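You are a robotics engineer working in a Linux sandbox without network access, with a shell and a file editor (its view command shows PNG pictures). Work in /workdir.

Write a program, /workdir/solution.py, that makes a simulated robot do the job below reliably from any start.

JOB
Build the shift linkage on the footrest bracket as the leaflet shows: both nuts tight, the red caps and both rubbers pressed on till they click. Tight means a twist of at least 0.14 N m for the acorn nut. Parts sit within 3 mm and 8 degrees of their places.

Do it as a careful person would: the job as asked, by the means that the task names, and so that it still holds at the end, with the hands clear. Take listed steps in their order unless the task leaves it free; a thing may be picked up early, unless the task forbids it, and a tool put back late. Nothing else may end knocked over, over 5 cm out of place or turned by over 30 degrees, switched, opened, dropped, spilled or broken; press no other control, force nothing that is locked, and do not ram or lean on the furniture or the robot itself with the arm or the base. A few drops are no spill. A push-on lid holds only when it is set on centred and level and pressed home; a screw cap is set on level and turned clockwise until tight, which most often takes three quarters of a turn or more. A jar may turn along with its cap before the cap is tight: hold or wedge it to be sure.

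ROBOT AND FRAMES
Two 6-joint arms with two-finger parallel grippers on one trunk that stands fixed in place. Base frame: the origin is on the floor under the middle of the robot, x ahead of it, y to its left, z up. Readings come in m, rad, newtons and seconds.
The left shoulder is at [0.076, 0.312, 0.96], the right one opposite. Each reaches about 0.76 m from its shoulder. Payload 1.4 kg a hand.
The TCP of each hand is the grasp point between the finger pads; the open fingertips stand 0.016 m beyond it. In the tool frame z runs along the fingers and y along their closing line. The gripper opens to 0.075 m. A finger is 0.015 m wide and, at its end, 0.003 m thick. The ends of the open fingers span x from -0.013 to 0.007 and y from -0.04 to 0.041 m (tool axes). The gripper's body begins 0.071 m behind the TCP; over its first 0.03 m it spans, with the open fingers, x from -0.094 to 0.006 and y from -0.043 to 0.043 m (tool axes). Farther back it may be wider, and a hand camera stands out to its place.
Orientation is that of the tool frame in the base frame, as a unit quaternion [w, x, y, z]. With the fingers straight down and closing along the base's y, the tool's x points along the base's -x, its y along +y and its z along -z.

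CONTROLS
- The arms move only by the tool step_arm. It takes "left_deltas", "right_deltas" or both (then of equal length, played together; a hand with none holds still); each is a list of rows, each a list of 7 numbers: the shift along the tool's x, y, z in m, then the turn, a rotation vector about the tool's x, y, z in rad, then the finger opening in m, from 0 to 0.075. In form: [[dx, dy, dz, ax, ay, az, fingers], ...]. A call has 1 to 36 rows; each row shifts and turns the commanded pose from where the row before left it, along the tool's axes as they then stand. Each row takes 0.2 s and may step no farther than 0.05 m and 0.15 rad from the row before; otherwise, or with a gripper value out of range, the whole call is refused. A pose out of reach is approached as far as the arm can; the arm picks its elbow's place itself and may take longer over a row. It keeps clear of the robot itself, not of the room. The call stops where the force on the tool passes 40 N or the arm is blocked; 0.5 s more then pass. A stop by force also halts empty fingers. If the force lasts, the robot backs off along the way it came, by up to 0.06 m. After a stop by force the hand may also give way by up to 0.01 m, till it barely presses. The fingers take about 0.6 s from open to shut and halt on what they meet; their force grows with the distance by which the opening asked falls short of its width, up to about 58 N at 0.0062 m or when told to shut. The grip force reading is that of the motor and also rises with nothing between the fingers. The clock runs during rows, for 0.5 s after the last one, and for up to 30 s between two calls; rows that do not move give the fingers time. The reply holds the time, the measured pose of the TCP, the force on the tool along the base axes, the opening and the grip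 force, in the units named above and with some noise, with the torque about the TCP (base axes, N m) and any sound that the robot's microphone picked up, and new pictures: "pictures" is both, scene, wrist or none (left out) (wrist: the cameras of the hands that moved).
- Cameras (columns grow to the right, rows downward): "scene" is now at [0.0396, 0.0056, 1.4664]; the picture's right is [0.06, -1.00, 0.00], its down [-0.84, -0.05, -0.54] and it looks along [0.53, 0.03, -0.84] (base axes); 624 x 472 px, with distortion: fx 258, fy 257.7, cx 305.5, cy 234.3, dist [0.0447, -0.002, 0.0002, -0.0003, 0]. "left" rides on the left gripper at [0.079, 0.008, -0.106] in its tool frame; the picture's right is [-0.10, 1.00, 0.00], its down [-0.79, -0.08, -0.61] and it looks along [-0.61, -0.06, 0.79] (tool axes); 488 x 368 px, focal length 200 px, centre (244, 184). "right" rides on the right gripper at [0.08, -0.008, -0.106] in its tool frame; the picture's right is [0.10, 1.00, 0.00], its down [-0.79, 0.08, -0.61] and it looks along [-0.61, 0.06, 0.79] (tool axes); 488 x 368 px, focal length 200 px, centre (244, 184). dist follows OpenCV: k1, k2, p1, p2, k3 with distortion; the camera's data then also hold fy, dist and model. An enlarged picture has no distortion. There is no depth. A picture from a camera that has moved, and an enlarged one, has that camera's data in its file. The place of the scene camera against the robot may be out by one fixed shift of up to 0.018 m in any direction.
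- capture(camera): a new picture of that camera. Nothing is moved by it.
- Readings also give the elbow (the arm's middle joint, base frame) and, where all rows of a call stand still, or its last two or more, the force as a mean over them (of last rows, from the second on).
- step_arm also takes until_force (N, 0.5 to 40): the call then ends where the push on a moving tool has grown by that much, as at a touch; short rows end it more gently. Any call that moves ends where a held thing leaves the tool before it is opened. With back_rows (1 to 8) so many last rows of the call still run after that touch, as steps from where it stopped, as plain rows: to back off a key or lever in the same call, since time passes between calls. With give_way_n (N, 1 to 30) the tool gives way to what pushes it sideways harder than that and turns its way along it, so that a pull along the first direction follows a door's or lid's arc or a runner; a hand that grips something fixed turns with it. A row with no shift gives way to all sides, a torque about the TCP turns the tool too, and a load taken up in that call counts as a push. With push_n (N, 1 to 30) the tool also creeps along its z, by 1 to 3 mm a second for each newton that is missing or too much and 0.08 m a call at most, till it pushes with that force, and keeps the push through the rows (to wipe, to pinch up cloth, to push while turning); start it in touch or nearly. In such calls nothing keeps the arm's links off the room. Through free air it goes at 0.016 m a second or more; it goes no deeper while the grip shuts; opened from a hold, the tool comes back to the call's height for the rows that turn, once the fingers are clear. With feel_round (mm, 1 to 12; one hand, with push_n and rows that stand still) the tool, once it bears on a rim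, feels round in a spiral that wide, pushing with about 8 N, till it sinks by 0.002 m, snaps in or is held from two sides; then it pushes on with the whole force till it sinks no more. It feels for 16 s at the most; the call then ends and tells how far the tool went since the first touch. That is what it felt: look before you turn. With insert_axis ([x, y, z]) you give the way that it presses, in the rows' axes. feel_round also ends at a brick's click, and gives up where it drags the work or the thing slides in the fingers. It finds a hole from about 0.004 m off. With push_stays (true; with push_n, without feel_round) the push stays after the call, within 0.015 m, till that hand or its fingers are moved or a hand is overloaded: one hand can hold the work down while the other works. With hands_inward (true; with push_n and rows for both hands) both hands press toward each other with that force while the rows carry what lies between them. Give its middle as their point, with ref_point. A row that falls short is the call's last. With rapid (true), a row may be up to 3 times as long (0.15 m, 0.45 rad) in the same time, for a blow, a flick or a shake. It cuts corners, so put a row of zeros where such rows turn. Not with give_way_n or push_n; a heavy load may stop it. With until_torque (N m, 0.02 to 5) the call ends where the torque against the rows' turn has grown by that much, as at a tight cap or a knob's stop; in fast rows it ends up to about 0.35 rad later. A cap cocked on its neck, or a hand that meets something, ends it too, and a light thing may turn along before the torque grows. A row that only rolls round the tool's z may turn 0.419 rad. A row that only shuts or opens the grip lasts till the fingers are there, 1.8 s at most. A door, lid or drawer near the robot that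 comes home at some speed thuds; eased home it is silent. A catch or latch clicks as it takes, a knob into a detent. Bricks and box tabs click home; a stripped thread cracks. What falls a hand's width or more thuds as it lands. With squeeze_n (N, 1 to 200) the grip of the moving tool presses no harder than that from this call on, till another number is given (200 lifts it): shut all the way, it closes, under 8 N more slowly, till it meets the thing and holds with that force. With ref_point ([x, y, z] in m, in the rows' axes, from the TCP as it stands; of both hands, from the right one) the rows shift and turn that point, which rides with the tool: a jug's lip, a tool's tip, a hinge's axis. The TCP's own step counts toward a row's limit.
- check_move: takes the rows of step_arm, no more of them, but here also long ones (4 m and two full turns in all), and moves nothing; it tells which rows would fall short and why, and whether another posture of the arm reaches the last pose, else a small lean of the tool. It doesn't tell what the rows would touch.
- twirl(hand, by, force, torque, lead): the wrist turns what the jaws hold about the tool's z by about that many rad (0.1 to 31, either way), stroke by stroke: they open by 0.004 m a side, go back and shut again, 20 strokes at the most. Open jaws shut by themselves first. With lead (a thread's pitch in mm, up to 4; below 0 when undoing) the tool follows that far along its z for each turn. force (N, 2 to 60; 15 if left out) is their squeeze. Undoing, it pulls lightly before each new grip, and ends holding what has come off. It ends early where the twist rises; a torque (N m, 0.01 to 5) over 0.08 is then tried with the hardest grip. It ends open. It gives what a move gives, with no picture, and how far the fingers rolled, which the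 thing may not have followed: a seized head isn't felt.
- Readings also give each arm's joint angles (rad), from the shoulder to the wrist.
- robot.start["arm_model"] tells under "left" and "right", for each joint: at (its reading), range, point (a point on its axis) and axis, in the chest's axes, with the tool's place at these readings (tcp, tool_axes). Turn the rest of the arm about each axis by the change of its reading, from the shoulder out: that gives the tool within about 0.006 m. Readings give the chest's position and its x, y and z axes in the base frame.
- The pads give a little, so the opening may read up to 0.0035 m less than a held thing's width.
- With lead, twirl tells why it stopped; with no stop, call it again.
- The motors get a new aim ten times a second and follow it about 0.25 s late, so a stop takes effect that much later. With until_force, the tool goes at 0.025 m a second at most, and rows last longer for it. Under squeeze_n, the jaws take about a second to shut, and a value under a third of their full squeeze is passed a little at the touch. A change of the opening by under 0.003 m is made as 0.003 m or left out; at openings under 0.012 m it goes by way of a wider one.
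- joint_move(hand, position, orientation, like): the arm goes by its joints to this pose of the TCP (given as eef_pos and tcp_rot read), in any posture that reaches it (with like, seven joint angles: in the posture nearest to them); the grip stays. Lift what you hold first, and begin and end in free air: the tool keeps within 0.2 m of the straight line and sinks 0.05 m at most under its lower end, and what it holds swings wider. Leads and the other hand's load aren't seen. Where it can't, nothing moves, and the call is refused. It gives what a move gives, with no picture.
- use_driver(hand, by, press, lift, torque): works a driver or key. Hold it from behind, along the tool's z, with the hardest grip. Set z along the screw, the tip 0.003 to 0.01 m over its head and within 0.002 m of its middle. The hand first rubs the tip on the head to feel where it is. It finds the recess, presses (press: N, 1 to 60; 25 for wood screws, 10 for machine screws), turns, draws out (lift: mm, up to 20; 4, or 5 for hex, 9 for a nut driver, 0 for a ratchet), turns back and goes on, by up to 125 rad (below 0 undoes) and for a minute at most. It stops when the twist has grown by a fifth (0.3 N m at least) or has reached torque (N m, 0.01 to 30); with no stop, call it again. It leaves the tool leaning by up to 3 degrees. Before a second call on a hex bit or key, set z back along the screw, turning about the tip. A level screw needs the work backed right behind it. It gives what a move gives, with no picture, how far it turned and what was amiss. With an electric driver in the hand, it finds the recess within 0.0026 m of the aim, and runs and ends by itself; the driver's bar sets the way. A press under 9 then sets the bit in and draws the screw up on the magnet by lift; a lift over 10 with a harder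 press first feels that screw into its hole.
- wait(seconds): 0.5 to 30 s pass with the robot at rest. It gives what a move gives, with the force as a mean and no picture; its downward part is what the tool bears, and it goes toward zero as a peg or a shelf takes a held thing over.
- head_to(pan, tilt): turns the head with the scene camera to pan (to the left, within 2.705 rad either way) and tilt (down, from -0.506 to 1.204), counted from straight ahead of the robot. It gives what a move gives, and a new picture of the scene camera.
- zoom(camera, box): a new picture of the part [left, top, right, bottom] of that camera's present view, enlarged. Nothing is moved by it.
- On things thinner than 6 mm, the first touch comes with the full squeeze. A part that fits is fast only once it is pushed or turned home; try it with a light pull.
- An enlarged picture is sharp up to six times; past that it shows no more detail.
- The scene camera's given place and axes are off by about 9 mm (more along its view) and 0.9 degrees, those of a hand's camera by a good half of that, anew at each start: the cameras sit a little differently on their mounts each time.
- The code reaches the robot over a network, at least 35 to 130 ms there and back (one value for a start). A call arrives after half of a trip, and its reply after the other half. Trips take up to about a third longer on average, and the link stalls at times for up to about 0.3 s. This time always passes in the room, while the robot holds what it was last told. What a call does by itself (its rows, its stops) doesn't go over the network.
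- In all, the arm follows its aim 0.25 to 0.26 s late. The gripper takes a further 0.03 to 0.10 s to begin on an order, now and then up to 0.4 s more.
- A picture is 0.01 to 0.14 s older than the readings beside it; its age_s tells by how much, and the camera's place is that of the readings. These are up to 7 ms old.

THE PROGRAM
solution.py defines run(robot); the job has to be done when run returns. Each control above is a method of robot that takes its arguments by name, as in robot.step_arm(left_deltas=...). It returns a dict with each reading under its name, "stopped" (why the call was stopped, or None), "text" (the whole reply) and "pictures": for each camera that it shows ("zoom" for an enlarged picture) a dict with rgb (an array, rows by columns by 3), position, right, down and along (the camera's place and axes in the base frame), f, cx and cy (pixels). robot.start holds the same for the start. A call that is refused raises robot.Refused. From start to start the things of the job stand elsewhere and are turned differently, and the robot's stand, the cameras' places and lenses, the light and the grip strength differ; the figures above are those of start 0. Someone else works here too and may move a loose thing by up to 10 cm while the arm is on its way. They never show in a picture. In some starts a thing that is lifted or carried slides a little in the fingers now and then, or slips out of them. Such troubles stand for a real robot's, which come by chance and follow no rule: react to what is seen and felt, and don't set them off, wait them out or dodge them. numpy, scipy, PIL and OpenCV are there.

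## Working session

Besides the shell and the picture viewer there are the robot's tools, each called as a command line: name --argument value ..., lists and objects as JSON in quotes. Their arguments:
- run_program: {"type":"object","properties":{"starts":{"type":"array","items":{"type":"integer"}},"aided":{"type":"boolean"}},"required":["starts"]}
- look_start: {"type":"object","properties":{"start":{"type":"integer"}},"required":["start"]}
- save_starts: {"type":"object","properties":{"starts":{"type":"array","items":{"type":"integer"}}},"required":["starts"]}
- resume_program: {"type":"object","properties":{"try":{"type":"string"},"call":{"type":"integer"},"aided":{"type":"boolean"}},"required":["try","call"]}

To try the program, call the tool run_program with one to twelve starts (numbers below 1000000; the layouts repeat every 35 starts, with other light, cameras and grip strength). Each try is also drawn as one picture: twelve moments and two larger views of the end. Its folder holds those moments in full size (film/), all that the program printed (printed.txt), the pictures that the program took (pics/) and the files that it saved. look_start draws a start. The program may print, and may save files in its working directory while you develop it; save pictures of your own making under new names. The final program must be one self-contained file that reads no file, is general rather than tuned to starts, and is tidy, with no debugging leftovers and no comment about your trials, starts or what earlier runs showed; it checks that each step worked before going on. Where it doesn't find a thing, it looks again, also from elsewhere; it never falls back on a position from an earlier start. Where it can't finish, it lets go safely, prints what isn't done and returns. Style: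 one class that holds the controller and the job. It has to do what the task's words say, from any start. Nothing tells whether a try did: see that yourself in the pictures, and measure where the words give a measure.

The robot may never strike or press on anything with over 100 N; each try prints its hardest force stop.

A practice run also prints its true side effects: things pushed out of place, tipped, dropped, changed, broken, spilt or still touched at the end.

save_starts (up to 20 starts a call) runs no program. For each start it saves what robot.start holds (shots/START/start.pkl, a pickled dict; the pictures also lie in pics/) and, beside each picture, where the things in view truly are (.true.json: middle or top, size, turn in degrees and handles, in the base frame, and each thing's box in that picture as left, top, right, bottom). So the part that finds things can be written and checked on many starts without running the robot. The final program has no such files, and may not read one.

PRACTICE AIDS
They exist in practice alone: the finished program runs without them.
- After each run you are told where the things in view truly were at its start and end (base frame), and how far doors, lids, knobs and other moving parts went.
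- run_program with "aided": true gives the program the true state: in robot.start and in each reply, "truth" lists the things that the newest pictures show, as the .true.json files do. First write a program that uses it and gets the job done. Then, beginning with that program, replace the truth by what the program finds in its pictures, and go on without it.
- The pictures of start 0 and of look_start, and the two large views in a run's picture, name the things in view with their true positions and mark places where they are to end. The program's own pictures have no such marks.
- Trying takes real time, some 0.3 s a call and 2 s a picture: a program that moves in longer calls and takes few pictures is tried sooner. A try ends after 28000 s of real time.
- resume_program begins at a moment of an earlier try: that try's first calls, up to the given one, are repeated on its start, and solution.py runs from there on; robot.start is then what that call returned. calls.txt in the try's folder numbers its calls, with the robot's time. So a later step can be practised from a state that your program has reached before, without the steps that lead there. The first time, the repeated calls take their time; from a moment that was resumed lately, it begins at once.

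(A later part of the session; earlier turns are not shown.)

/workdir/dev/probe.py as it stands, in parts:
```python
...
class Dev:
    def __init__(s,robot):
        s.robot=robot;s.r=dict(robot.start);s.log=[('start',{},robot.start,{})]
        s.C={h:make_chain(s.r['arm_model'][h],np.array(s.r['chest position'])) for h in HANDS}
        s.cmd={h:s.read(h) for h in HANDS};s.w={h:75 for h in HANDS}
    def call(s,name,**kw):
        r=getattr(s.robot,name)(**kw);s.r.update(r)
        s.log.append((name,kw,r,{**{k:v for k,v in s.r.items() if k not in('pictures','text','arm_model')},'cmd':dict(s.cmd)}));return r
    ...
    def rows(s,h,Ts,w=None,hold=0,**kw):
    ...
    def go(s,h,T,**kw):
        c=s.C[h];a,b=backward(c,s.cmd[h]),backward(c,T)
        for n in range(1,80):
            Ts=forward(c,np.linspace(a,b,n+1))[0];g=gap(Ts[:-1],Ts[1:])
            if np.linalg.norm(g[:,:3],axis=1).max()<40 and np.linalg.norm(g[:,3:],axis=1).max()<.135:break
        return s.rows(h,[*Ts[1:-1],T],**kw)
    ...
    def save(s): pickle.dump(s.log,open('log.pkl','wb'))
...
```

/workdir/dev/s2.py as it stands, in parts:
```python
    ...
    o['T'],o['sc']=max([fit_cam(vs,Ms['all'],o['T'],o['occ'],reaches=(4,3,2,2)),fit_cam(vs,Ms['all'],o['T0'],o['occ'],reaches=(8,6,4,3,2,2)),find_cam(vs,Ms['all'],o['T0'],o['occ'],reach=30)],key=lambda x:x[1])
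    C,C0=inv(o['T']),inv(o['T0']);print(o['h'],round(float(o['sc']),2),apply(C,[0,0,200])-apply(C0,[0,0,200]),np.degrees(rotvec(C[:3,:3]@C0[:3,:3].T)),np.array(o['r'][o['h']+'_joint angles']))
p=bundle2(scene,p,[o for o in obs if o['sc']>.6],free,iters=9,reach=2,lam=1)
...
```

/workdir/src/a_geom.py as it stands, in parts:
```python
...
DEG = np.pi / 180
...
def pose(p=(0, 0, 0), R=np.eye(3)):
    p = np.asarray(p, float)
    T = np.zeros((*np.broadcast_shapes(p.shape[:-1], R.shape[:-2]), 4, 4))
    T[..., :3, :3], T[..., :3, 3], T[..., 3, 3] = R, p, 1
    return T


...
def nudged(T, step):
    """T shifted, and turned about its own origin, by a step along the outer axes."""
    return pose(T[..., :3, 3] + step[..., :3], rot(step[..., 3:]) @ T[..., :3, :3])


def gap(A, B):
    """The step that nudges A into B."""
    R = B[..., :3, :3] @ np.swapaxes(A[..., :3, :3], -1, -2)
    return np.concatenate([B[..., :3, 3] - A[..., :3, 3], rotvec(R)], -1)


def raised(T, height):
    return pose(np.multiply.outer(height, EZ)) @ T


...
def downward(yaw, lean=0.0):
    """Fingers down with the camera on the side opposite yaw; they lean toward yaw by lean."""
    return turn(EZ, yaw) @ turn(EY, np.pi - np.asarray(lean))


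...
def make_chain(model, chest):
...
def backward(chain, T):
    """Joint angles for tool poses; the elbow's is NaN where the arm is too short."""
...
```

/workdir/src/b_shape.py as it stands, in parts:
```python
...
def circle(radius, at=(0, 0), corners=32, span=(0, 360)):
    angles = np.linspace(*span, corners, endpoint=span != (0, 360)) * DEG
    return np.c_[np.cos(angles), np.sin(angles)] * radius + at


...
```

View /workdir/tmp/a.png

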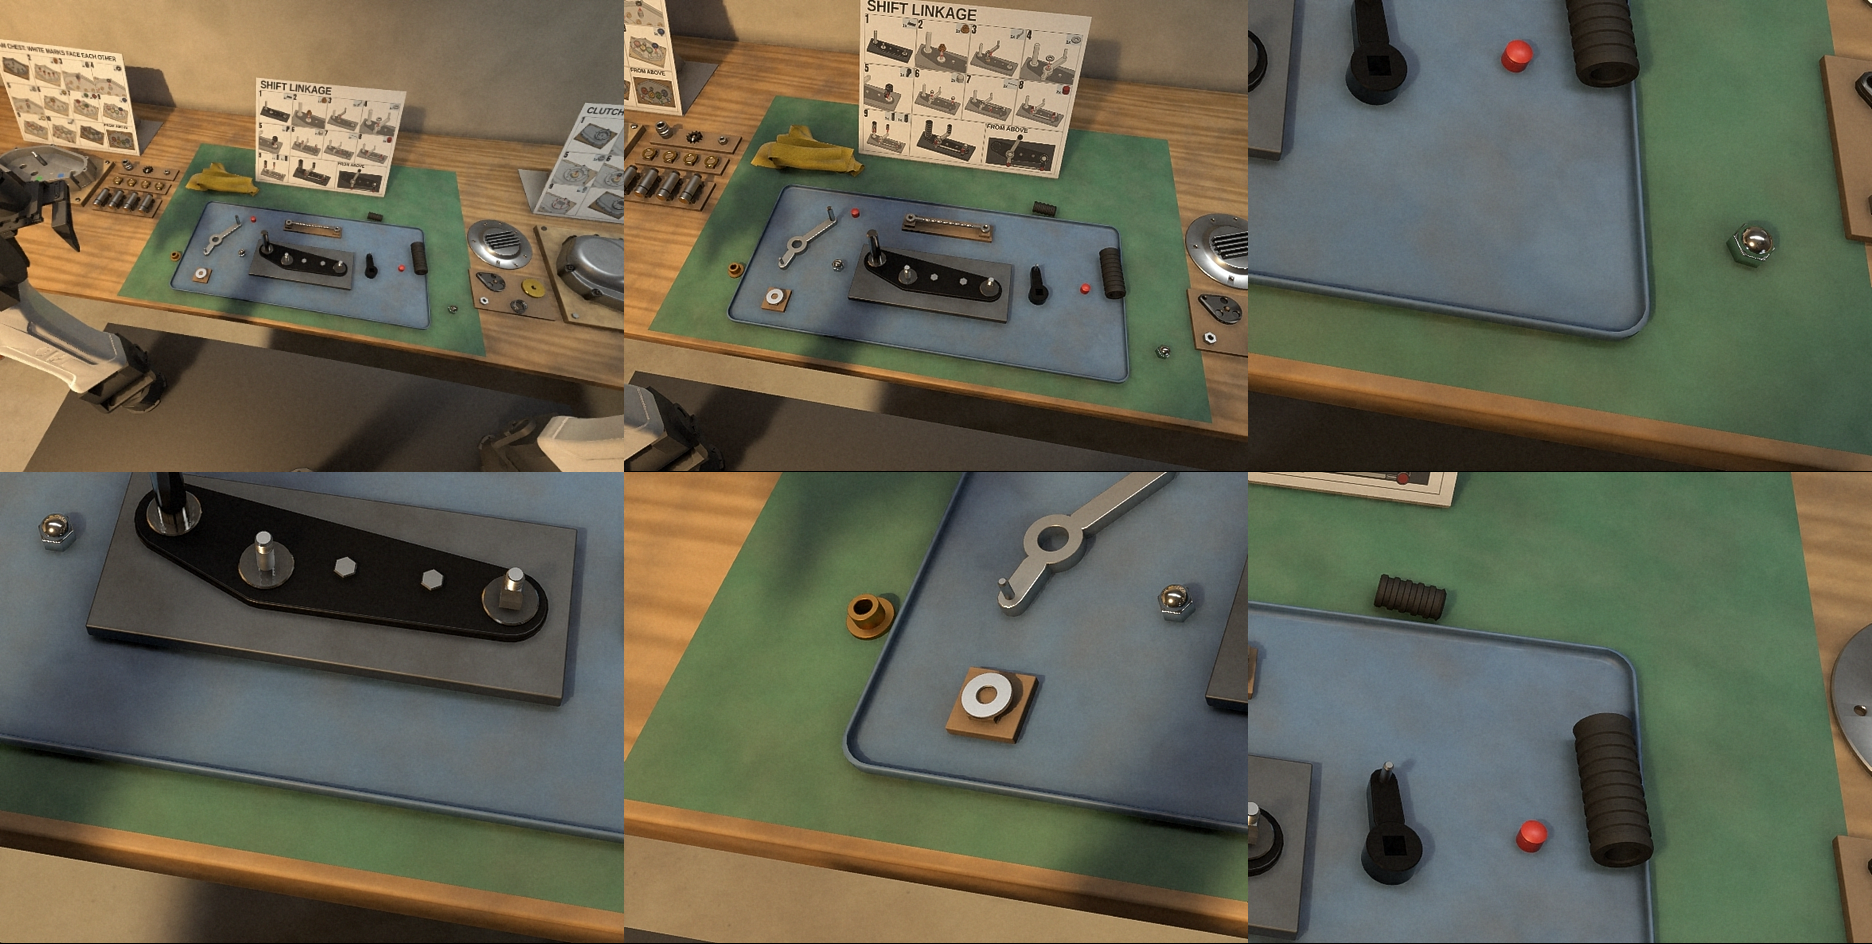

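run_program --starts '[5,6,8,11,13,14,15,17]' --aided true

```text
start 5: the program ran to its end; ended at 88 s after 70 calls; force stops 0; side effects: none; picture: runs/007_start5/film.png
truly, at the start (base frame, m): pivot bushing middle [0.409, 0.476, 0.748], turned 2.0 degrees; shift lever middle [0.462, 0.371, 0.768], turned -105.0 degrees; thrust washer middle [0.34, 0.385, 0.759], turned -90.0 degrees; shift arm middle [0.333, -0.084, 0.76], turned 102.0 degrees; shift rod middle [0.535, 0.12, 0.764], turned -90.0 degrees; acorn nut middle [0.4, 0.32, 0.753], turned -90.0 degrees; acorn nut middle [0.55, -0.111, 0.753], turned -20.0 degrees; rod retaining cap middle [0.571, 0.356, 0.751], turned 1.0 degrees; rod retaining cap middle [0.322, -0.17, 0.751], turned -105.0 degrees; small toe rubber middle [0.47, -0.054, 0.754], turned -82.0 degrees; large foot peg rubber middle [0.557, -0.242, 0.756], turned 90.0 degrees; washer rest middle [0.34, 0.385, 0.751], turned -90.0 degrees; footrest bracket middle [0.415, 0.13, 0.797], turned -90.0 degrees; adjuster nut middle [0.386, -0.33, 0.752], turned -90.0 degrees; blue job tray middle [0.44, 0.13, 0.746], turned -90.0 degrees; inner release ramp middle [0.447, -0.356, 0.752], turned 65.0 degrees
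truly, at the end (base frame, m): pivot bushing middle [0.409, 0.476, 0.748], turned 2.0 degrees; shift lever middle [0.462, 0.371, 0.768], turned -105.0 degrees; thrust washer middle [0.34, 0.385, 0.759], turned -90.0 degrees; shift arm middle [0.333, -0.084, 0.76], turned 102.0 degrees; shift rod middle [0.535, 0.12, 0.764], turned -90.0 degrees; acorn nut middle [0.4, 0.32, 0.753], turned -90.0 degrees; acorn nut middle [0.55, -0.111, 0.753], turned -20.0 degrees; rod retaining cap middle [0.571, 0.356, 0.751], turned 1.0 degrees; rod retaining cap middle [0.322, -0.17, 0.751], turned -105.0 degrees; small toe rubber middle [0.47, -0.054, 0.754], turned -82.0 degrees; large foot peg rubber middle [0.557, -0.242, 0.756], turned 90.0 degrees; washer rest middle [0.34, 0.385, 0.751], turned -90.0 degrees; lock spring middle [0.387, -0.41, 0.756], turned -90.0 degrees; outer release ramp middle [0.443, -0.455, 0.752], turned -90.0 degrees; release parts board middle [0.423, -0.4, 0.75], turned -90.0 degrees; adjuster nut middle [0.386, -0.33, 0.752], turned -90.0 degrees
{'left': array([228.2, 498.1, 966.9]), 'right': array([320.5, -92.2, 967.8])}
[415. 130. 744.]

start 6: the program ran to its end; ended at 80 s after 70 calls; force stops 0; side effects: none; picture: runs/007_start6/film.png
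truly, at the start (base frame, m): pivot bushing middle [0.444, 0.342, 0.752], turned -16.0 degrees; shift lever middle [0.562, 0.271, 0.768], turned -105.0 degrees; thrust washer middle [0.44, 0.285, 0.759], turned -90.0 degrees; shift arm middle [0.483, -0.159, 0.76], turned 1.0 degrees; shift rod middle [0.635, 0.02, 0.764], turned -90.0 degrees; acorn nut middle [0.475, 0.192, 0.753], turned 123.0 degrees; acorn nut middle [0.461, -0.317, 0.749], turned -27.0 degrees; rod retaining cap middle [0.704, 0.196, 0.747], turned -164.0 degrees; rod retaining cap middle [0.515, -0.343, 0.747], turned -32.0 degrees; small toe rubber middle [0.663, -0.154, 0.754], turned 122.0 degrees; large foot peg rubber middle [0.645, -0.252, 0.76], turned -30.0 degrees; washer rest middle [0.44, 0.285, 0.751], turned -90.0 degrees; adjuster nut middle [0.486, -0.43, 0.752], turned -90.0 degrees; footrest bracket middle [0.515, 0.03, 0.797], turned -90.0 degrees; blue job tray middle [0.54, 0.03, 0.746], turned -90.0 degrees; inner release ramp middle [0.547, -0.456, 0.752], turned 65.0 degrees
truly, at the end (base frame, m): pivot bushing middle [0.444, 0.342, 0.752], turned -16.0 degrees; shift lever middle [0.562, 0.271, 0.768], turned -105.0 degrees; thrust washer middle [0.44, 0.285, 0.759], turned -90.0 degrees; shift arm middle [0.483, -0.159, 0.76], turned 1.0 degrees; shift rod middle [0.635, 0.02, 0.764], turned -90.0 degrees; acorn nut middle [0.475, 0.192, 0.753], turned 123.0 degrees; acorn nut middle [0.461, -0.317, 0.749], turned -27.0 degrees; rod retaining cap middle [0.704, 0.196, 0.747], turned -164.0 degrees; rod retaining cap middle [0.515, -0.343, 0.747], turned -32.0 degrees; small toe rubber middle [0.663, -0.154, 0.754], turned 122.0 degrees; large foot peg rubber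 middle [0.645, -0.252, 0.76], turned -30.0 degrees; lock spring middle [0.487, -0.51, 0.756], turned -90.0 degrees; adjuster nut middle [0.486, -0.43, 0.752], turned -90.0 degrees; release parts board middle [0.523, -0.5, 0.75], turned -90.0 degrees; washer rest middle [0.44, 0.285, 0.751], turned -90.0 degrees; outer release ramp middle [0.543, -0.555, 0.752], turned -90.0 degrees
{'left': array([272.6, 449.7, 967.1]), 'right': array([ 335.5, -207.4,  968. ])}
[515.  30. 744.]

start 8: the program ran to its end; ended at 85 s after 70 calls; force stops 0; side effects: none; picture: runs/007_start8/film.png
truly, at the start (base frame, m): pivot bushing middle [0.44, 0.27, 0.752], turned -90.0 degrees; shift lever middle [0.545, 0.379, 0.768], turned -53.0 degrees; thrust washer middle [0.44, 0.335, 0.759], turned -90.0 degrees; shift arm middle [0.432, -0.132, 0.76], turned 124.0 degrees; shift rod middle [0.635, 0.07, 0.764], turned -90.0 degrees; acorn nut middle [0.541, -0.194, 0.753], turned 120.0 degrees; rod retaining cap middle [0.64, 0.25, 0.751], turned -90.0 degrees; rod retaining cap middle [0.444, -0.266, 0.747], turned -89.0 degrees; small toe rubber middle [0.542, -0.136, 0.754], turned 93.0 degrees; large foot peg rubber middle [0.533, -0.303, 0.756], turned 107.0 degrees; footrest bracket middle [0.515, 0.08, 0.797], turned -90.0 degrees; lock spring middle [0.487, -0.46, 0.756], turned -90.0 degrees; blue job tray middle [0.54, 0.08, 0.746], turned -90.0 degrees; adjuster nut middle [0.486, -0.38, 0.752], turned -90.0 degrees; washer rest middle [0.44, 0.335, 0.751], turned -90.0 degrees; release parts board middle [0.523, -0.45, 0.75], turned -90.0 degrees
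truly, at the end (base frame, m): pivot bushing middle [0.44, 0.27, 0.752], turned -90.0 degrees; shift lever middle [0.545, 0.379, 0.768], turned -53.0 degrees; thrust washer middle [0.44, 0.335, 0.759], turned -90.0 degrees; shift arm middle [0.432, -0.132, 0.76], turned 124.0 degrees; shift rod middle [0.635, 0.07, 0.764], turned -90.0 degrees; acorn nut middle [0.5, 0.27, 0.753], turned -90.0 degrees; acorn nut middle [0.541, -0.194, 0.753], turned 120.0 degrees; rod retaining cap middle [0.64, 0.25, 0.751], turned -90.0 degrees; rod retaining cap middle [0.444, -0.266, 0.747], turned -89.0 degrees; small toe rubber middle [0.542, -0.136, 0.754], turned 93.0 degrees; large foot peg rubber middle [0.533, -0.303, 0.756], turned 107.0 degrees; lock spring middle [0.487, -0.46, 0.756], turned -90.0 degrees; washer rest middle [0.44, 0.335, 0.751], turned -90.0 degrees; adjuster nut middle [0.486, -0.38, 0.752], turned -90.0 degrees; release parts board middle [0.523, -0.45, 0.75], turned -90.0 degrees; outer release ramp middle [0.543, -0.505, 0.752], turned -90.0 degrees
{'left': array([318.4, 102.5, 967.8]), 'right': array([ 262.7, -464. ,  967.1])}
[515.  80. 744.]

start 11: the program ran to its end; ended at 83 s after 70 calls; force stops 0; side effects: none; picture: runs/007_start11/film.png
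truly, at the start (base frame, m): pivot bushing middle [0.531, 0.378, 0.752], turned -177.0 degrees; shift lever middle [0.505, 0.477, 0.768], turned 104.0 degrees; thrust washer middle [0.39, 0.435, 0.759], turned -90.0 degrees; shift arm middle [0.477, -0.061, 0.76], turned -50.0 degrees; shift rod middle [0.585, 0.17, 0.764], turned -90.0 degrees; acorn nut middle [0.473, 0.348, 0.753], turned -172.0 degrees; acorn nut middle [0.595, -0.071, 0.753], turned -51.0 degrees; rod retaining cap middle [0.617, 0.405, 0.751], turned 38.0 degrees; rod retaining cap middle [0.614, -0.116, 0.751], turned 135.0 degrees; small toe rubber middle [0.583, 0.008, 0.754], turned 87.0 degrees; large foot peg rubber middle [0.412, -0.214, 0.756], turned 102.0 degrees; lock spring middle [0.437, -0.36, 0.756], turned -90.0 degrees; washer rest middle [0.39, 0.435, 0.751], turned -90.0 degrees; adjuster nut middle [0.436, -0.28, 0.752], turned -90.0 degrees; outer release ramp middle [0.493, -0.405, 0.752], turned -90.0 degrees; release parts board middle [0.473, -0.35, 0.75], turned -90.0 degrees
truly, at the end (base frame, m): pivot bushing middle [0.531, 0.378, 0.752], turned -177.0 degrees; shift lever middle [0.505, 0.477, 0.768], turned 104.0 degrees; thrust washer middle [0.39, 0.435, 0.759], turned -90.0 degrees; shift arm middle [0.477, -0.061, 0.76], turned -50.0 degrees; shift rod middle [0.585, 0.17, 0.764], turned -90.0 degrees; acorn nut middle [0.473, 0.348, 0.753], turned -172.0 degrees; acorn nut middle [0.595, -0.071, 0.753], turned -51.0 degrees; rod retaining cap middle [0.617, 0.405, 0.751], turned 38.0 degrees; rod retaining cap middle [0.614, -0.116, 0.751], turned 135.0 degrees; small toe rubber middle [0.583, 0.008, 0.754], turned 87.0 degrees; large foot peg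 rubber middle [0.412, -0.214, 0.756], turned 102.0 degrees; washer rest middle [0.39, 0.435, 0.751], turned -90.0 degrees; lock spring middle [0.437, -0.36, 0.756], turned -90.0 degrees; outer release ramp middle [0.493, -0.405, 0.752], turned -90.0 degrees; release parts board middle [0.473, -0.35, 0.75], turned -90.0 degrees; adjuster nut middle [0.436, -0.28, 0.752], turned -90.0 degrees
{'left': array([224.8, 504. , 966.3]), 'right': array([ 291. , -416.5,  963.8])}
[465. 180. 744.]

start 13: the program ran to its end; ended at 87 s after 70 calls; force stops 0; side effects: none; picture: runs/007_start13/film.png
truly, at the start (base frame, m): pivot bushing middle [0.308, 0.259, 0.752], turned 74.0 degrees; shift lever middle [0.462, 0.321, 0.768], turned -105.0 degrees; thrust washer middle [0.34, 0.335, 0.759], turned -90.0 degrees; shift arm middle [0.522, -0.095, 0.76], turned 67.0 degrees; shift rod middle [0.535, 0.07, 0.764], turned -90.0 degrees; acorn nut middle [0.4, 0.27, 0.753], turned -90.0 degrees; acorn nut middle [0.359, -0.27, 0.749], turned 172.0 degrees; rod retaining cap middle [0.427, -0.19, 0.751], turned 154.0 degrees; small toe rubber middle [0.575, -0.156, 0.754], turned -176.0 degrees; large foot peg rubber middle [0.568, -0.228, 0.787], turned 90.0 degrees; footrest bracket middle [0.415, 0.08, 0.797], turned -90.0 degrees; lock spring middle [0.387, -0.46, 0.756], turned -90.0 degrees; adjuster nut middle [0.386, -0.38, 0.752], turned -90.0 degrees; blue job tray middle [0.44, 0.08, 0.746], turned -90.0 degrees; release parts board middle [0.423, -0.45, 0.75], turned -90.0 degrees; outer release ramp middle [0.443, -0.505, 0.752], turned -90.0 degrees
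truly, at the end (base frame, m): pivot bushing middle [0.308, 0.259, 0.752], turned 74.0 degrees; shift lever middle [0.462, 0.321, 0.768], turned -105.0 degrees; thrust washer middle [0.34, 0.335, 0.759], turned -90.0 degrees; shift arm middle [0.522, -0.095, 0.76], turned 67.0 degrees; shift rod middle [0.535, 0.07, 0.764], turned -90.0 degrees; acorn nut middle [0.4, 0.27, 0.753], turned -90.0 degrees; acorn nut middle [0.359, -0.27, 0.749], turned 172.0 degrees; rod retaining cap middle [0.579, 0.241, 0.751], turned 13.0 degrees; rod retaining cap middle [0.427, -0.19, 0.751], turned 154.0 degrees; small toe rubber middle [0.575, -0.156, 0.754], turned -176.0 degrees; large foot peg rubber middle [0.568, -0.228, 0.787], turned 90.0 degrees; lock spring middle [0.387, -0.46, 0.756], turned -90.0 degrees; adjuster nut middle [0.386, -0.38, 0.752], turned -90.0 degrees; washer rest middle [0.34, 0.335, 0.751], turned -90.0 degrees; release parts board middle [0.423, -0.45, 0.75], turned -90.0 degrees; outer release ramp middle [0.443, -0.505, 0.752], turned -90.0 degrees
{'left': array([309.3, 123. , 968. ]), 'right': array([ 266.9, -460.2,  967.8])}
[415.  80. 744.]

start 14: the program ran to its end; ended at 85 s after 70 calls; force stops 0; side effects: none; picture: runs/007_start14/film.png
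truly, at the start (base frame, m): pivot bushing middle [0.321, 0.287, 0.748], turned 18.0 degrees; shift lever middle [0.507, 0.377, 0.768], turned -70.0 degrees; thrust washer middle [0.39, 0.335, 0.759], turned -90.0 degrees; shift arm middle [0.479, -0.139, 0.76], turned -92.0 degrees; shift rod middle [0.585, 0.07, 0.764], turned -90.0 degrees; acorn nut middle [0.513, 0.246, 0.753], turned 177.0 degrees; acorn nut middle [0.444, -0.289, 0.749], turned -16.0 degrees; rod retaining cap middle [0.626, 0.248, 0.751], turned -168.0 degrees; rod retaining cap middle [0.435, -0.187, 0.751], turned -128.0 degrees; small toe rubber middle [0.57, -0.11, 0.765], turned -90.0 degrees; large foot peg rubber middle [0.574, -0.213, 0.76], turned -96.0 degrees; washer rest middle [0.39, 0.335, 0.751], turned -90.0 degrees; footrest bracket middle [0.465, 0.08, 0.797], turned -90.0 degrees; blue job tray middle [0.49, 0.08, 0.746], turned -90.0 degrees; lock spring middle [0.437, -0.46, 0.756], turned -90.0 degrees; adjuster nut middle [0.436, -0.38, 0.752], turned -90.0 degrees
truly, at the end (base frame, m): pivot bushing middle [0.321, 0.287, 0.748], turned 18.0 degrees; shift lever middle [0.507, 0.377, 0.768], turned -70.0 degrees; thrust washer middle [0.39, 0.335, 0.759], turned -90.0 degrees; shift arm middle [0.479, -0.139, 0.76], turned -92.0 degrees; shift rod middle [0.585, 0.07, 0.764], turned -90.0 degrees; acorn nut middle [0.513, 0.246, 0.753], turned 177.0 degrees; acorn nut middle [0.444, -0.289, 0.749], turned -16.0 degrees; rod retaining cap middle [0.626, 0.248, 0.751], turned -168.0 degrees; rod retaining cap middle [0.435, -0.187, 0.751], turned -128.0 degrees; small toe rubber middle [0.57, -0.11, 0.765], turned -90.0 degrees; large foot peg rubber middle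 [0.574, -0.213, 0.76], turned -96.0 degrees; lock spring middle [0.437, -0.46, 0.756], turned -90.0 degrees; adjuster nut middle [0.436, -0.38, 0.752], turned -90.0 degrees; washer rest middle [0.39, 0.335, 0.751], turned -90.0 degrees; release parts board middle [0.473, -0.45, 0.75], turned -90.0 degrees; outer release ramp middle [0.493, -0.505, 0.752], turned -90.0 degrees
{'left': array([341.9, 199.9, 967.6]), 'right': array([ 265.8, -456.4, 1009.4])}
[465.  80. 744.]

start 15: the program ran to its end; ended at 94 s after 70 calls; force stops 0; side effects: none; picture: runs/007_start15/film.png
truly, at the start (base frame, m): pivot bushing middle [0.374, 0.183, 0.752], turned 115.0 degrees; shift lever middle [0.527, 0.252, 0.768], turned 106.0 degrees; thrust washer middle [0.39, 0.235, 0.759], turned -90.0 degrees; shift arm middle [0.374, -0.217, 0.76], turned 53.0 degrees; shift rod middle [0.585, -0.03, 0.764], turned -90.0 degrees; acorn nut middle [0.429, 0.163, 0.753], turned -94.0 degrees; acorn nut middle [0.551, -0.335, 0.753], turned -17.0 degrees; rod retaining cap middle [0.625, 0.197, 0.751], turned -111.0 degrees; rod retaining cap middle [0.59, -0.368, 0.747], turned -169.0 degrees; small toe rubber middle [0.522, -0.245, 0.754], turned -120.0 degrees; large foot peg rubber middle [0.6, -0.274, 0.76], turned 166.0 degrees; adjuster nut middle [0.436, -0.48, 0.752], turned -90.0 degrees; lock spring middle [0.437, -0.56, 0.756], turned -90.0 degrees; washer rest middle [0.39, 0.235, 0.751], turned -90.0 degrees; release parts board middle [0.473, -0.55, 0.75], turned -90.0 degrees; inner release ramp middle [0.497, -0.506, 0.752], turned 65.0 degrees
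truly, at the end (base frame, m): pivot bushing middle [0.374, 0.183, 0.752], turned 115.0 degrees; shift lever middle [0.527, 0.252, 0.768], turned 106.0 degrees; thrust washer middle [0.39, 0.235, 0.759], turned -90.0 degrees; shift arm middle [0.374, -0.217, 0.76], turned 53.0 degrees; shift rod middle [0.585, -0.03, 0.764], turned -90.0 degrees; acorn nut middle [0.429, 0.163, 0.753], turned -94.0 degrees; acorn nut middle [0.551, -0.335, 0.753], turned -17.0 degrees; rod retaining cap middle [0.625, 0.197, 0.751], turned -111.0 degrees; rod retaining cap middle [0.59, -0.368, 0.747], turned -169.0 degrees; small toe rubber middle [0.522, -0.245, 0.754], turned -120.0 degrees; large foot peg rubber middle [0.6, -0.274, 0.76], turned 166.0 degrees; adjuster nut middle [0.436, -0.48, 0.752], turned -90.0 degrees; lock spring middle [0.437, -0.56, 0.756], turned -90.0 degrees; release parts board middle [0.473, -0.55, 0.75], turned -90.0 degrees; inner release ramp middle [0.497, -0.506, 0.752], turned 65.0 degrees; outer release ramp middle [0.493, -0.605, 0.752], turned -90.0 degrees
{'left': array([287.1, 426.5, 966.4]), 'right': array([ 233.4, -497.6,  967.2])}
[465. -20. 744.]

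start 17: the program ran to its end; ended at 87 s after 70 calls; force stops 0; side effects: none; picture: runs/007_start17/film.png
truly, at the start (base frame, m): pivot bushing middle [0.435, 0.343, 0.752], turned -111.0 degrees; shift lever middle [0.57, 0.318, 0.768], turned 124.0 degrees; thrust washer middle [0.44, 0.285, 0.759], turned -90.0 degrees; shift arm middle [0.622, -0.141, 0.76], turned 10.0 degrees; shift rod middle [0.635, 0.02, 0.764], turned -90.0 degrees; acorn nut middle [0.542, 0.192, 0.753], turned -107.0 degrees; acorn nut middle [0.507, -0.327, 0.749], turned 86.0 degrees; rod retaining cap middle [0.415, -0.248, 0.751], turned 58.0 degrees; small toe rubber middle [0.675, -0.157, 0.754], turned -180.0 degrees; large foot peg rubber middle [0.423, -0.329, 0.756], turned 79.0 degrees; footrest bracket middle [0.515, 0.03, 0.797], turned -90.0 degrees; washer rest middle [0.44, 0.285, 0.751], turned -90.0 degrees; blue job tray middle [0.54, 0.03, 0.746], turned -90.0 degrees; rod rest middle [0.635, 0.02, 0.752], turned -90.0 degrees; adjuster nut middle [0.486, -0.43, 0.752], turned -90.0 degrees
truly, at the end (base frame, m): pivot bushing middle [0.435, 0.343, 0.752], turned -111.0 degrees; shift lever middle [0.57, 0.318, 0.768], turned 124.0 degrees; thrust washer middle [0.44, 0.285, 0.759], turned -90.0 degrees; shift arm middle [0.622, -0.141, 0.76], turned 10.0 degrees; shift rod middle [0.635, 0.02, 0.764], turned -90.0 degrees; acorn nut middle [0.542, 0.192, 0.753], turned -107.0 degrees; acorn nut middle [0.507, -0.327, 0.749], turned 86.0 degrees; rod retaining cap middle [0.666, 0.216, 0.751], turned 21.0 degrees; rod retaining cap middle [0.415, -0.248, 0.751], turned 58.0 degrees; small toe rubber middle [0.675, -0.157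, 0.754], turned -180.0 degrees; large foot peg rubber middle [0.423, -0.329, 0.756], turned 79.0 degrees; lock spring middle [0.487, -0.51, 0.756], turned -90.0 degrees; adjuster nut middle [0.486, -0.43, 0.752], turned -90.0 degrees; release parts board middle [0.523, -0.5, 0.75], turned -90.0 degrees; washer rest middle [0.44, 0.285, 0.751], turned -90.0 degrees; outer release ramp middle [0.543, -0.555, 0.752], turned -90.0 degrees
{'left': array([315.4, 112.1, 991.2]), 'right': array([ 307.7, -126.5,  967.6])}
[515.  30. 744.]
```

```bash
cd /workdir && cat > dev/e5.py <<'EOF'
def run(robot):
    d=Dev(robot);S=np.array([515,80,744.]);h='left'
    d.call('head_to',pan=0.15,tilt=0.98)
    T0=pose(S+[-5,40,85])@downward(0.2,12*DEG)
    d.go(h,raised(T0,100));d.go(h,T0,hold=2,pictures='wrist')
    for ax,amp,n in((0,4,8),(1,4,8),(2,5,8),(5,.03,6)):
        seq=np.r_[np.linspace(0,1,n+1)[1:],np.linspace(1,-1,2*n+1)[1:],np.linspace(-1,0,n+1)[1:]]*amp
        for k,x in enumerate(seq):
            s=np.zeros(6);s[ax]=x
            d.rows(h,[nudged(T0,s)],pictures='wrist' if k%2 else 'none');d.log[-1][3]['tag']=(ax,x)
    rng=np.random.default_rng(0)
    for k in range(30):
        s=rng.normal(size=6)*[8,8,6,.03,.03,.1]
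        d.go(h,nudged(T0,s),pictures='wrist');d.log[-1][3]['tag']=(6,k)
        if k<4:d.call('wait',seconds=1.0);d.log[-1][3]['tag']=(7,k)
    d.go(h,raised(T0,100))
    d.save()
EOF
cat src/a_geom.py src/b_shape.py src/d_vision.py dev/probe.py dev/e5.py > solution.py
```

```text
(no output)
```

run_program --starts '[0]'

```text
start 0: the program ran to its end; ended at 137 s after 158 calls; force stops 0; side effects: none; picture: runs/008_start0/film.png
truly, at the start (base frame, m): pivot bushing middle [0.426, 0.427, 0.748], turned 52.0 degrees; shift lever middle [0.562, 0.321, 0.768], turned -105.0 degrees; thrust washer middle [0.44, 0.335, 0.759], turned -90.0 degrees; shift arm middle [0.533, -0.126, 0.76], turned 9.0 degrees; shift rod middle [0.635, 0.07, 0.764], turned -90.0 degrees; acorn nut middle [0.5, 0.27, 0.753], turned -90.0 degrees; acorn nut middle [0.492, -0.315, 0.749], turned 164.0 degrees; rod retaining cap middle [0.678, 0.247, 0.751], turned 144.0 degrees; rod retaining cap middle [0.502, -0.274, 0.747], turned 4.0 degrees; small toe rubber middle [0.476, -0.116, 0.754], turned -101.0 degrees; large foot peg rubber middle [0.657, -0.168, 0.76], turned -170.0 degrees; lock spring middle [0.487, -0.46, 0.756], turned -90.0 degrees; washer rest middle [0.44, 0.335, 0.751], turned -90.0 degrees; adjuster nut middle [0.486, -0.38, 0.752], turned -90.0 degrees; release parts board middle [0.523, -0.45, 0.75], turned -90.0 degrees; outer release ramp middle [0.543, -0.505, 0.752], turned -90.0 degrees
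truly, at the end (base frame, m): shift lever middle [0.562, 0.321, 0.768], turned -105.0 degrees; shift arm middle [0.533, -0.126, 0.76], turned 9.0 degrees; shift rod middle [0.635, 0.07, 0.764], turned -90.0 degrees; acorn nut middle [0.5, 0.27, 0.753], turned -90.0 degrees; acorn nut middle [0.492, -0.315, 0.749], turned 164.0 degrees; rod retaining cap middle [0.678, 0.247, 0.751], turned 144.0 degrees; rod retaining cap middle [0.502, -0.274, 0.747], turned 4.0 degrees; small toe rubber middle [0.476, -0.116, 0.754], turned -101.0 degrees; large foot peg rubber middle [0.657, -0.168, 0.76], turned -170.0 degrees; footrest bracket middle [0.515, 0.08, 0.797], turned -90.0 degrees; blue job tray middle [0.54, 0.08, 0.746], turned -90.0 degrees; rod rest middle [0.635, 0.07, 0.752], turned -90.0 degrees; washer rest middle [0.44, 0.335, 0.751], turned -90.0 degrees; lock spring middle [0.487, -0.46, 0.756], turned -90.0 degrees; adjuster nut middle [0.486, -0.38, 0.752], turned -90.0 degrees; release parts board middle [0.523, -0.45, 0.75], turned -90.0 degrees
```

```bash
cd /workdir && cat > dev/common.py <<'EOF'
import sys,pickle,glob,os,time,warnings
import numpy as np
np.set_printoptions(suppress=True,precision=2,linewidth=200)
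def src(*names):
    for n in names: exec(compile(open(f'/workdir/src/{n}.py').read(),f'/workdir/src/{n}.py','exec'),globals())
def save(fn,im): cv2.imwrite('/workdir/tmp/'+fn,im[...,::-1])
def tile(ims,cols):
    h=max(i.shape[0] for i in ims);w=max(i.shape[1] for i in ims);rows=-(-len(ims)//cols)
    M=np.zeros((h*rows,w*cols,3),np.uint8)
    for k,i in enumerate(ims):M[k//cols*h:k//cols*h+i.shape[0],k%cols*w:k%cols*w+i.shape[1]]=i
    return M
def draw(v,items,scale=1.5):
    im=cv2.resize(v.rgb,None,fx=scale,fy=scale,interpolation=cv2.INTER_CUBIC)
    for u,col in items:
        for p in u: cv2.circle(im,tuple(np.round(((p+.5)*scale-.5)*16).astype(int)),11,col,-1,cv2.LINE_AA,4)
    return im
def read(r,h): return pose(np.array(r[h+'_eef_pos'])*1000,Rotation.from_quat(np.roll(r[h+'_tcp_rot'],-1)).as_matrix())
def load(run): return pickle.load(open(f'/workdir/runs/{run}/log.pkl','rb'))
src('a_geom','b_shape','d_vision')
EOF
cat > dev/k2.py <<'EOF'
exec(open('/workdir/dev/common.py').read())
import matplotlib;matplotlib.use('Agg');import matplotlib.pyplot as plt
L=load('008_start0');st=L[0][2];h='left';c=make_chain(st['arm_model'][h],np.array(st['chest position']))
E=[e for e in L if 'tag' in e[3]]
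C=np.array([e[3]['cmd'][h] for e in E]);R=np.array([read(e[3],h) for e in E]);qc=backward(c,C);qr=backward(c,R);qj=np.array([e[3][h+'_joint angles'] for e in E])[:,[0,1,3,4,5,6]]
fig,ax=plt.subplots(6,2,figsize=(18,13))
g0=gap(C[15]*0+C[31],C);g1=gap(C[15]*0+C[31],R);n=120
for j in range(6):
    ax[j,0].plot(g0[:n,j]*(1 if j<3 else 1000),'.-');ax[j,0].plot(g1[:n,j]*(1 if j<3 else 1000),'.-');ax[j,0].grid()
    ax[j,1].plot((qc-qr)[:,j]*1000,'.-');ax[j,1].plot(np.sign(np.diff(qc[:,j],prepend=qc[0,j])).round(),'k.');ax[j,1].plot((qc-qj)[:,j]*1000,'r-',lw=.5);ax[j,1].grid()
plt.tight_layout();plt.savefig('/workdir/tmp/a.png',dpi=90)
EOF
python3 dev/k2.py
```

```text
Traceback (most recent call last):
  File "/workdir/dev/k2.py", line 2, in <module>
    import matplotlib;matplotlib.use('Agg');import matplotlib.pyplot as plt
    ^^^^^^^^^^^^^^^^^
ModuleNotFoundError: No module named 'matplotlib'
```

View /workdir/tmp/a.png

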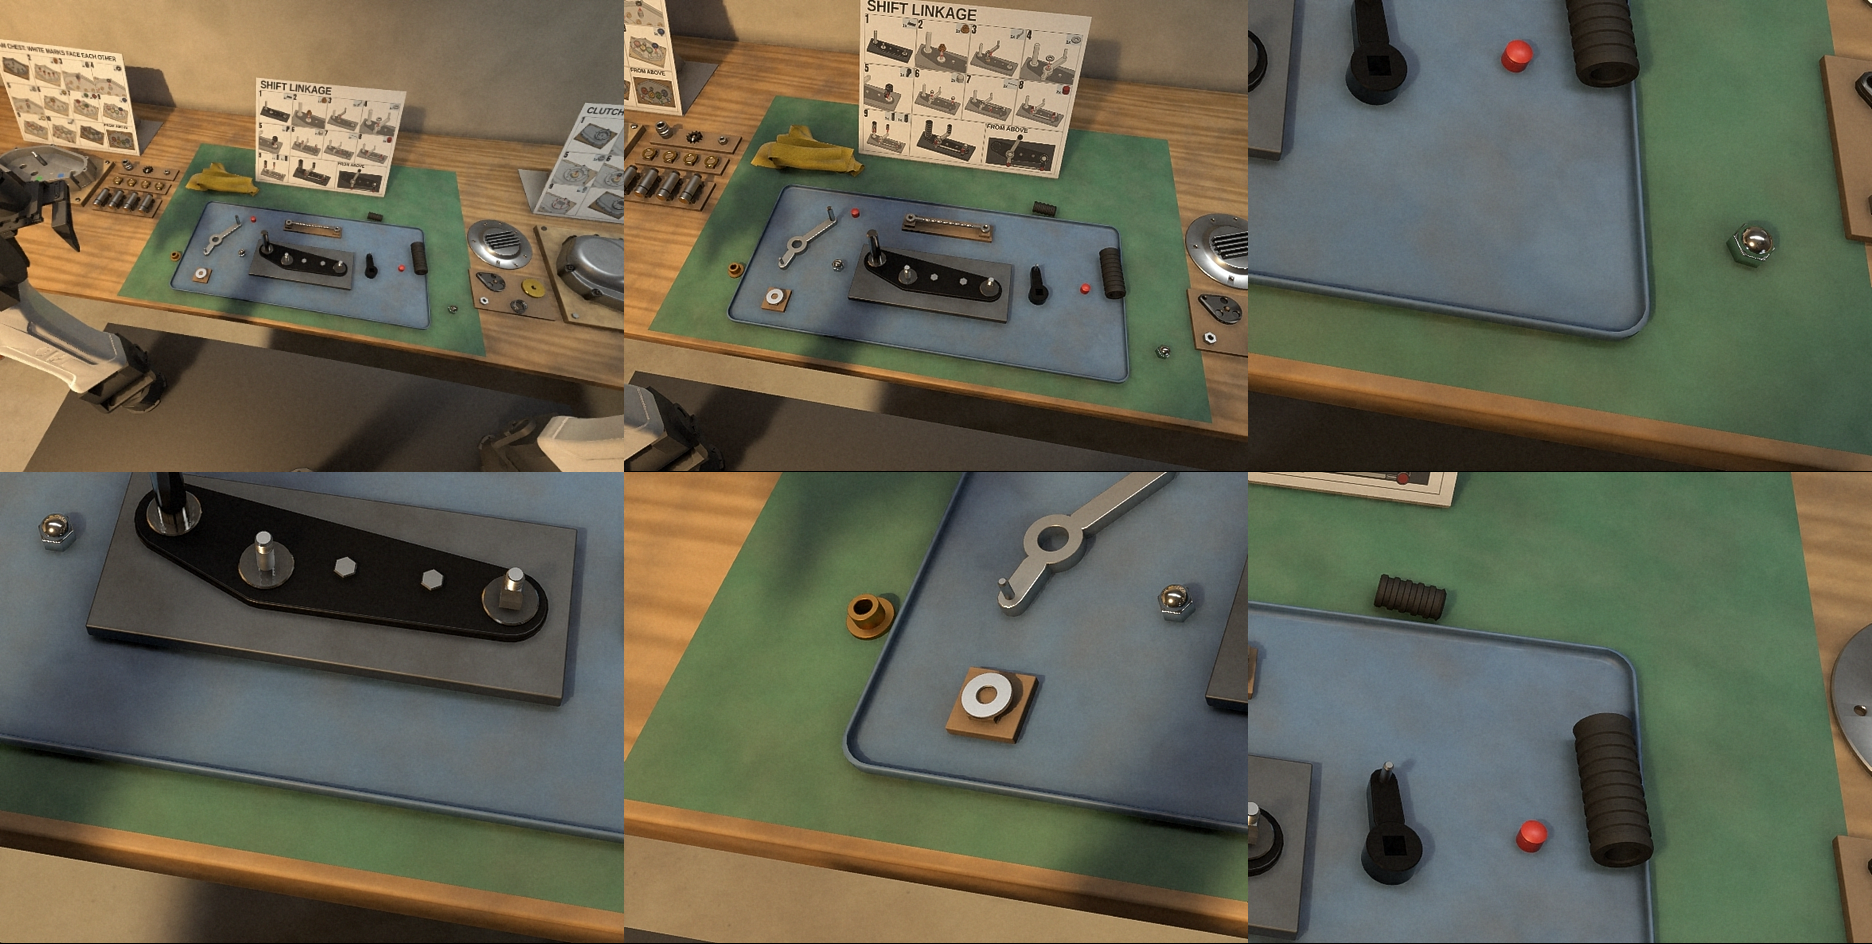

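```bash
cd /workdir && cat >> dev/common.py <<'EOF'
def plot(*ys,title='',size=(700,150)):
    im=np.full((size[1],size[0],3),255,np.uint8);lo=min(np.nanmin(y) for y in ys);hi=max(np.nanmax(y) for y in ys)+1e-9
    Y=lambda y:size[1]-8-(y-lo)/(hi-lo)*(size[1]-16)
    if lo<0<hi:cv2.line(im,(0,int(Y(0))),(size[0],int(Y(0))),(200,200,200))
    for y,c in zip(ys,[(0,0,220),(230,0,0),(0,150,0),(0,0,0),(200,120,0),(160,0,160)]):
        P=np.c_[np.linspace(45,size[0]-4,len(y)),Y(np.nan_to_num(np.array(y,float)))].round().astype(np.int32);cv2.polylines(im,[P],False,c,1,cv2.LINE_AA)
        for p in P:cv2.circle(im,tuple(p),1,c,-1)
    for t,o in((f'{hi:.2f}',(0,12)),(f'{lo:.2f}',(0,size[1]-4)),(title,(0,size[1]//2))):cv2.putText(im,t,o,0,.4,(0,0,0),1,cv2.LINE_AA)
    im[-1]=0;return im
EOF
cat > dev/k2.py <<'EOF'
exec(open('/workdir/dev/common.py').read())
L=load('008_start0');st=L[0][2];h='left';c=make_chain(st['arm_model'][h],np.array(st['chest position']))
E=[e for e in L if 'tag' in e[3]]
C=np.array([e[3]['cmd'][h] for e in E]);R=np.array([read(e[3],h) for e in E]);qc=backward(c,C);qr=backward(c,R);qj=np.array([e[3][h+'_joint angles'] for e in E])[:,[0,1,3,4,5,6]]
g0=gap(C[31],C);g1=gap(C[31],R);n=120;ims=[]
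for j in range(6):
    k=1 if j<3 else 1000
    ims+=[plot(g0[:n,j]*k,g1[:n,j]*k,title='xyzabc'[j]),plot((qc-qr)[:,j]*1000,(qc-qj)[:,j]*1000,np.sign(np.diff(qc[:,j],prepend=qc[0,j]).round(4)),title=f'q{j}')]
save('a.png',tile(ims,2))
EOF
python3 dev/k2.py
```

```text
(no output)
```

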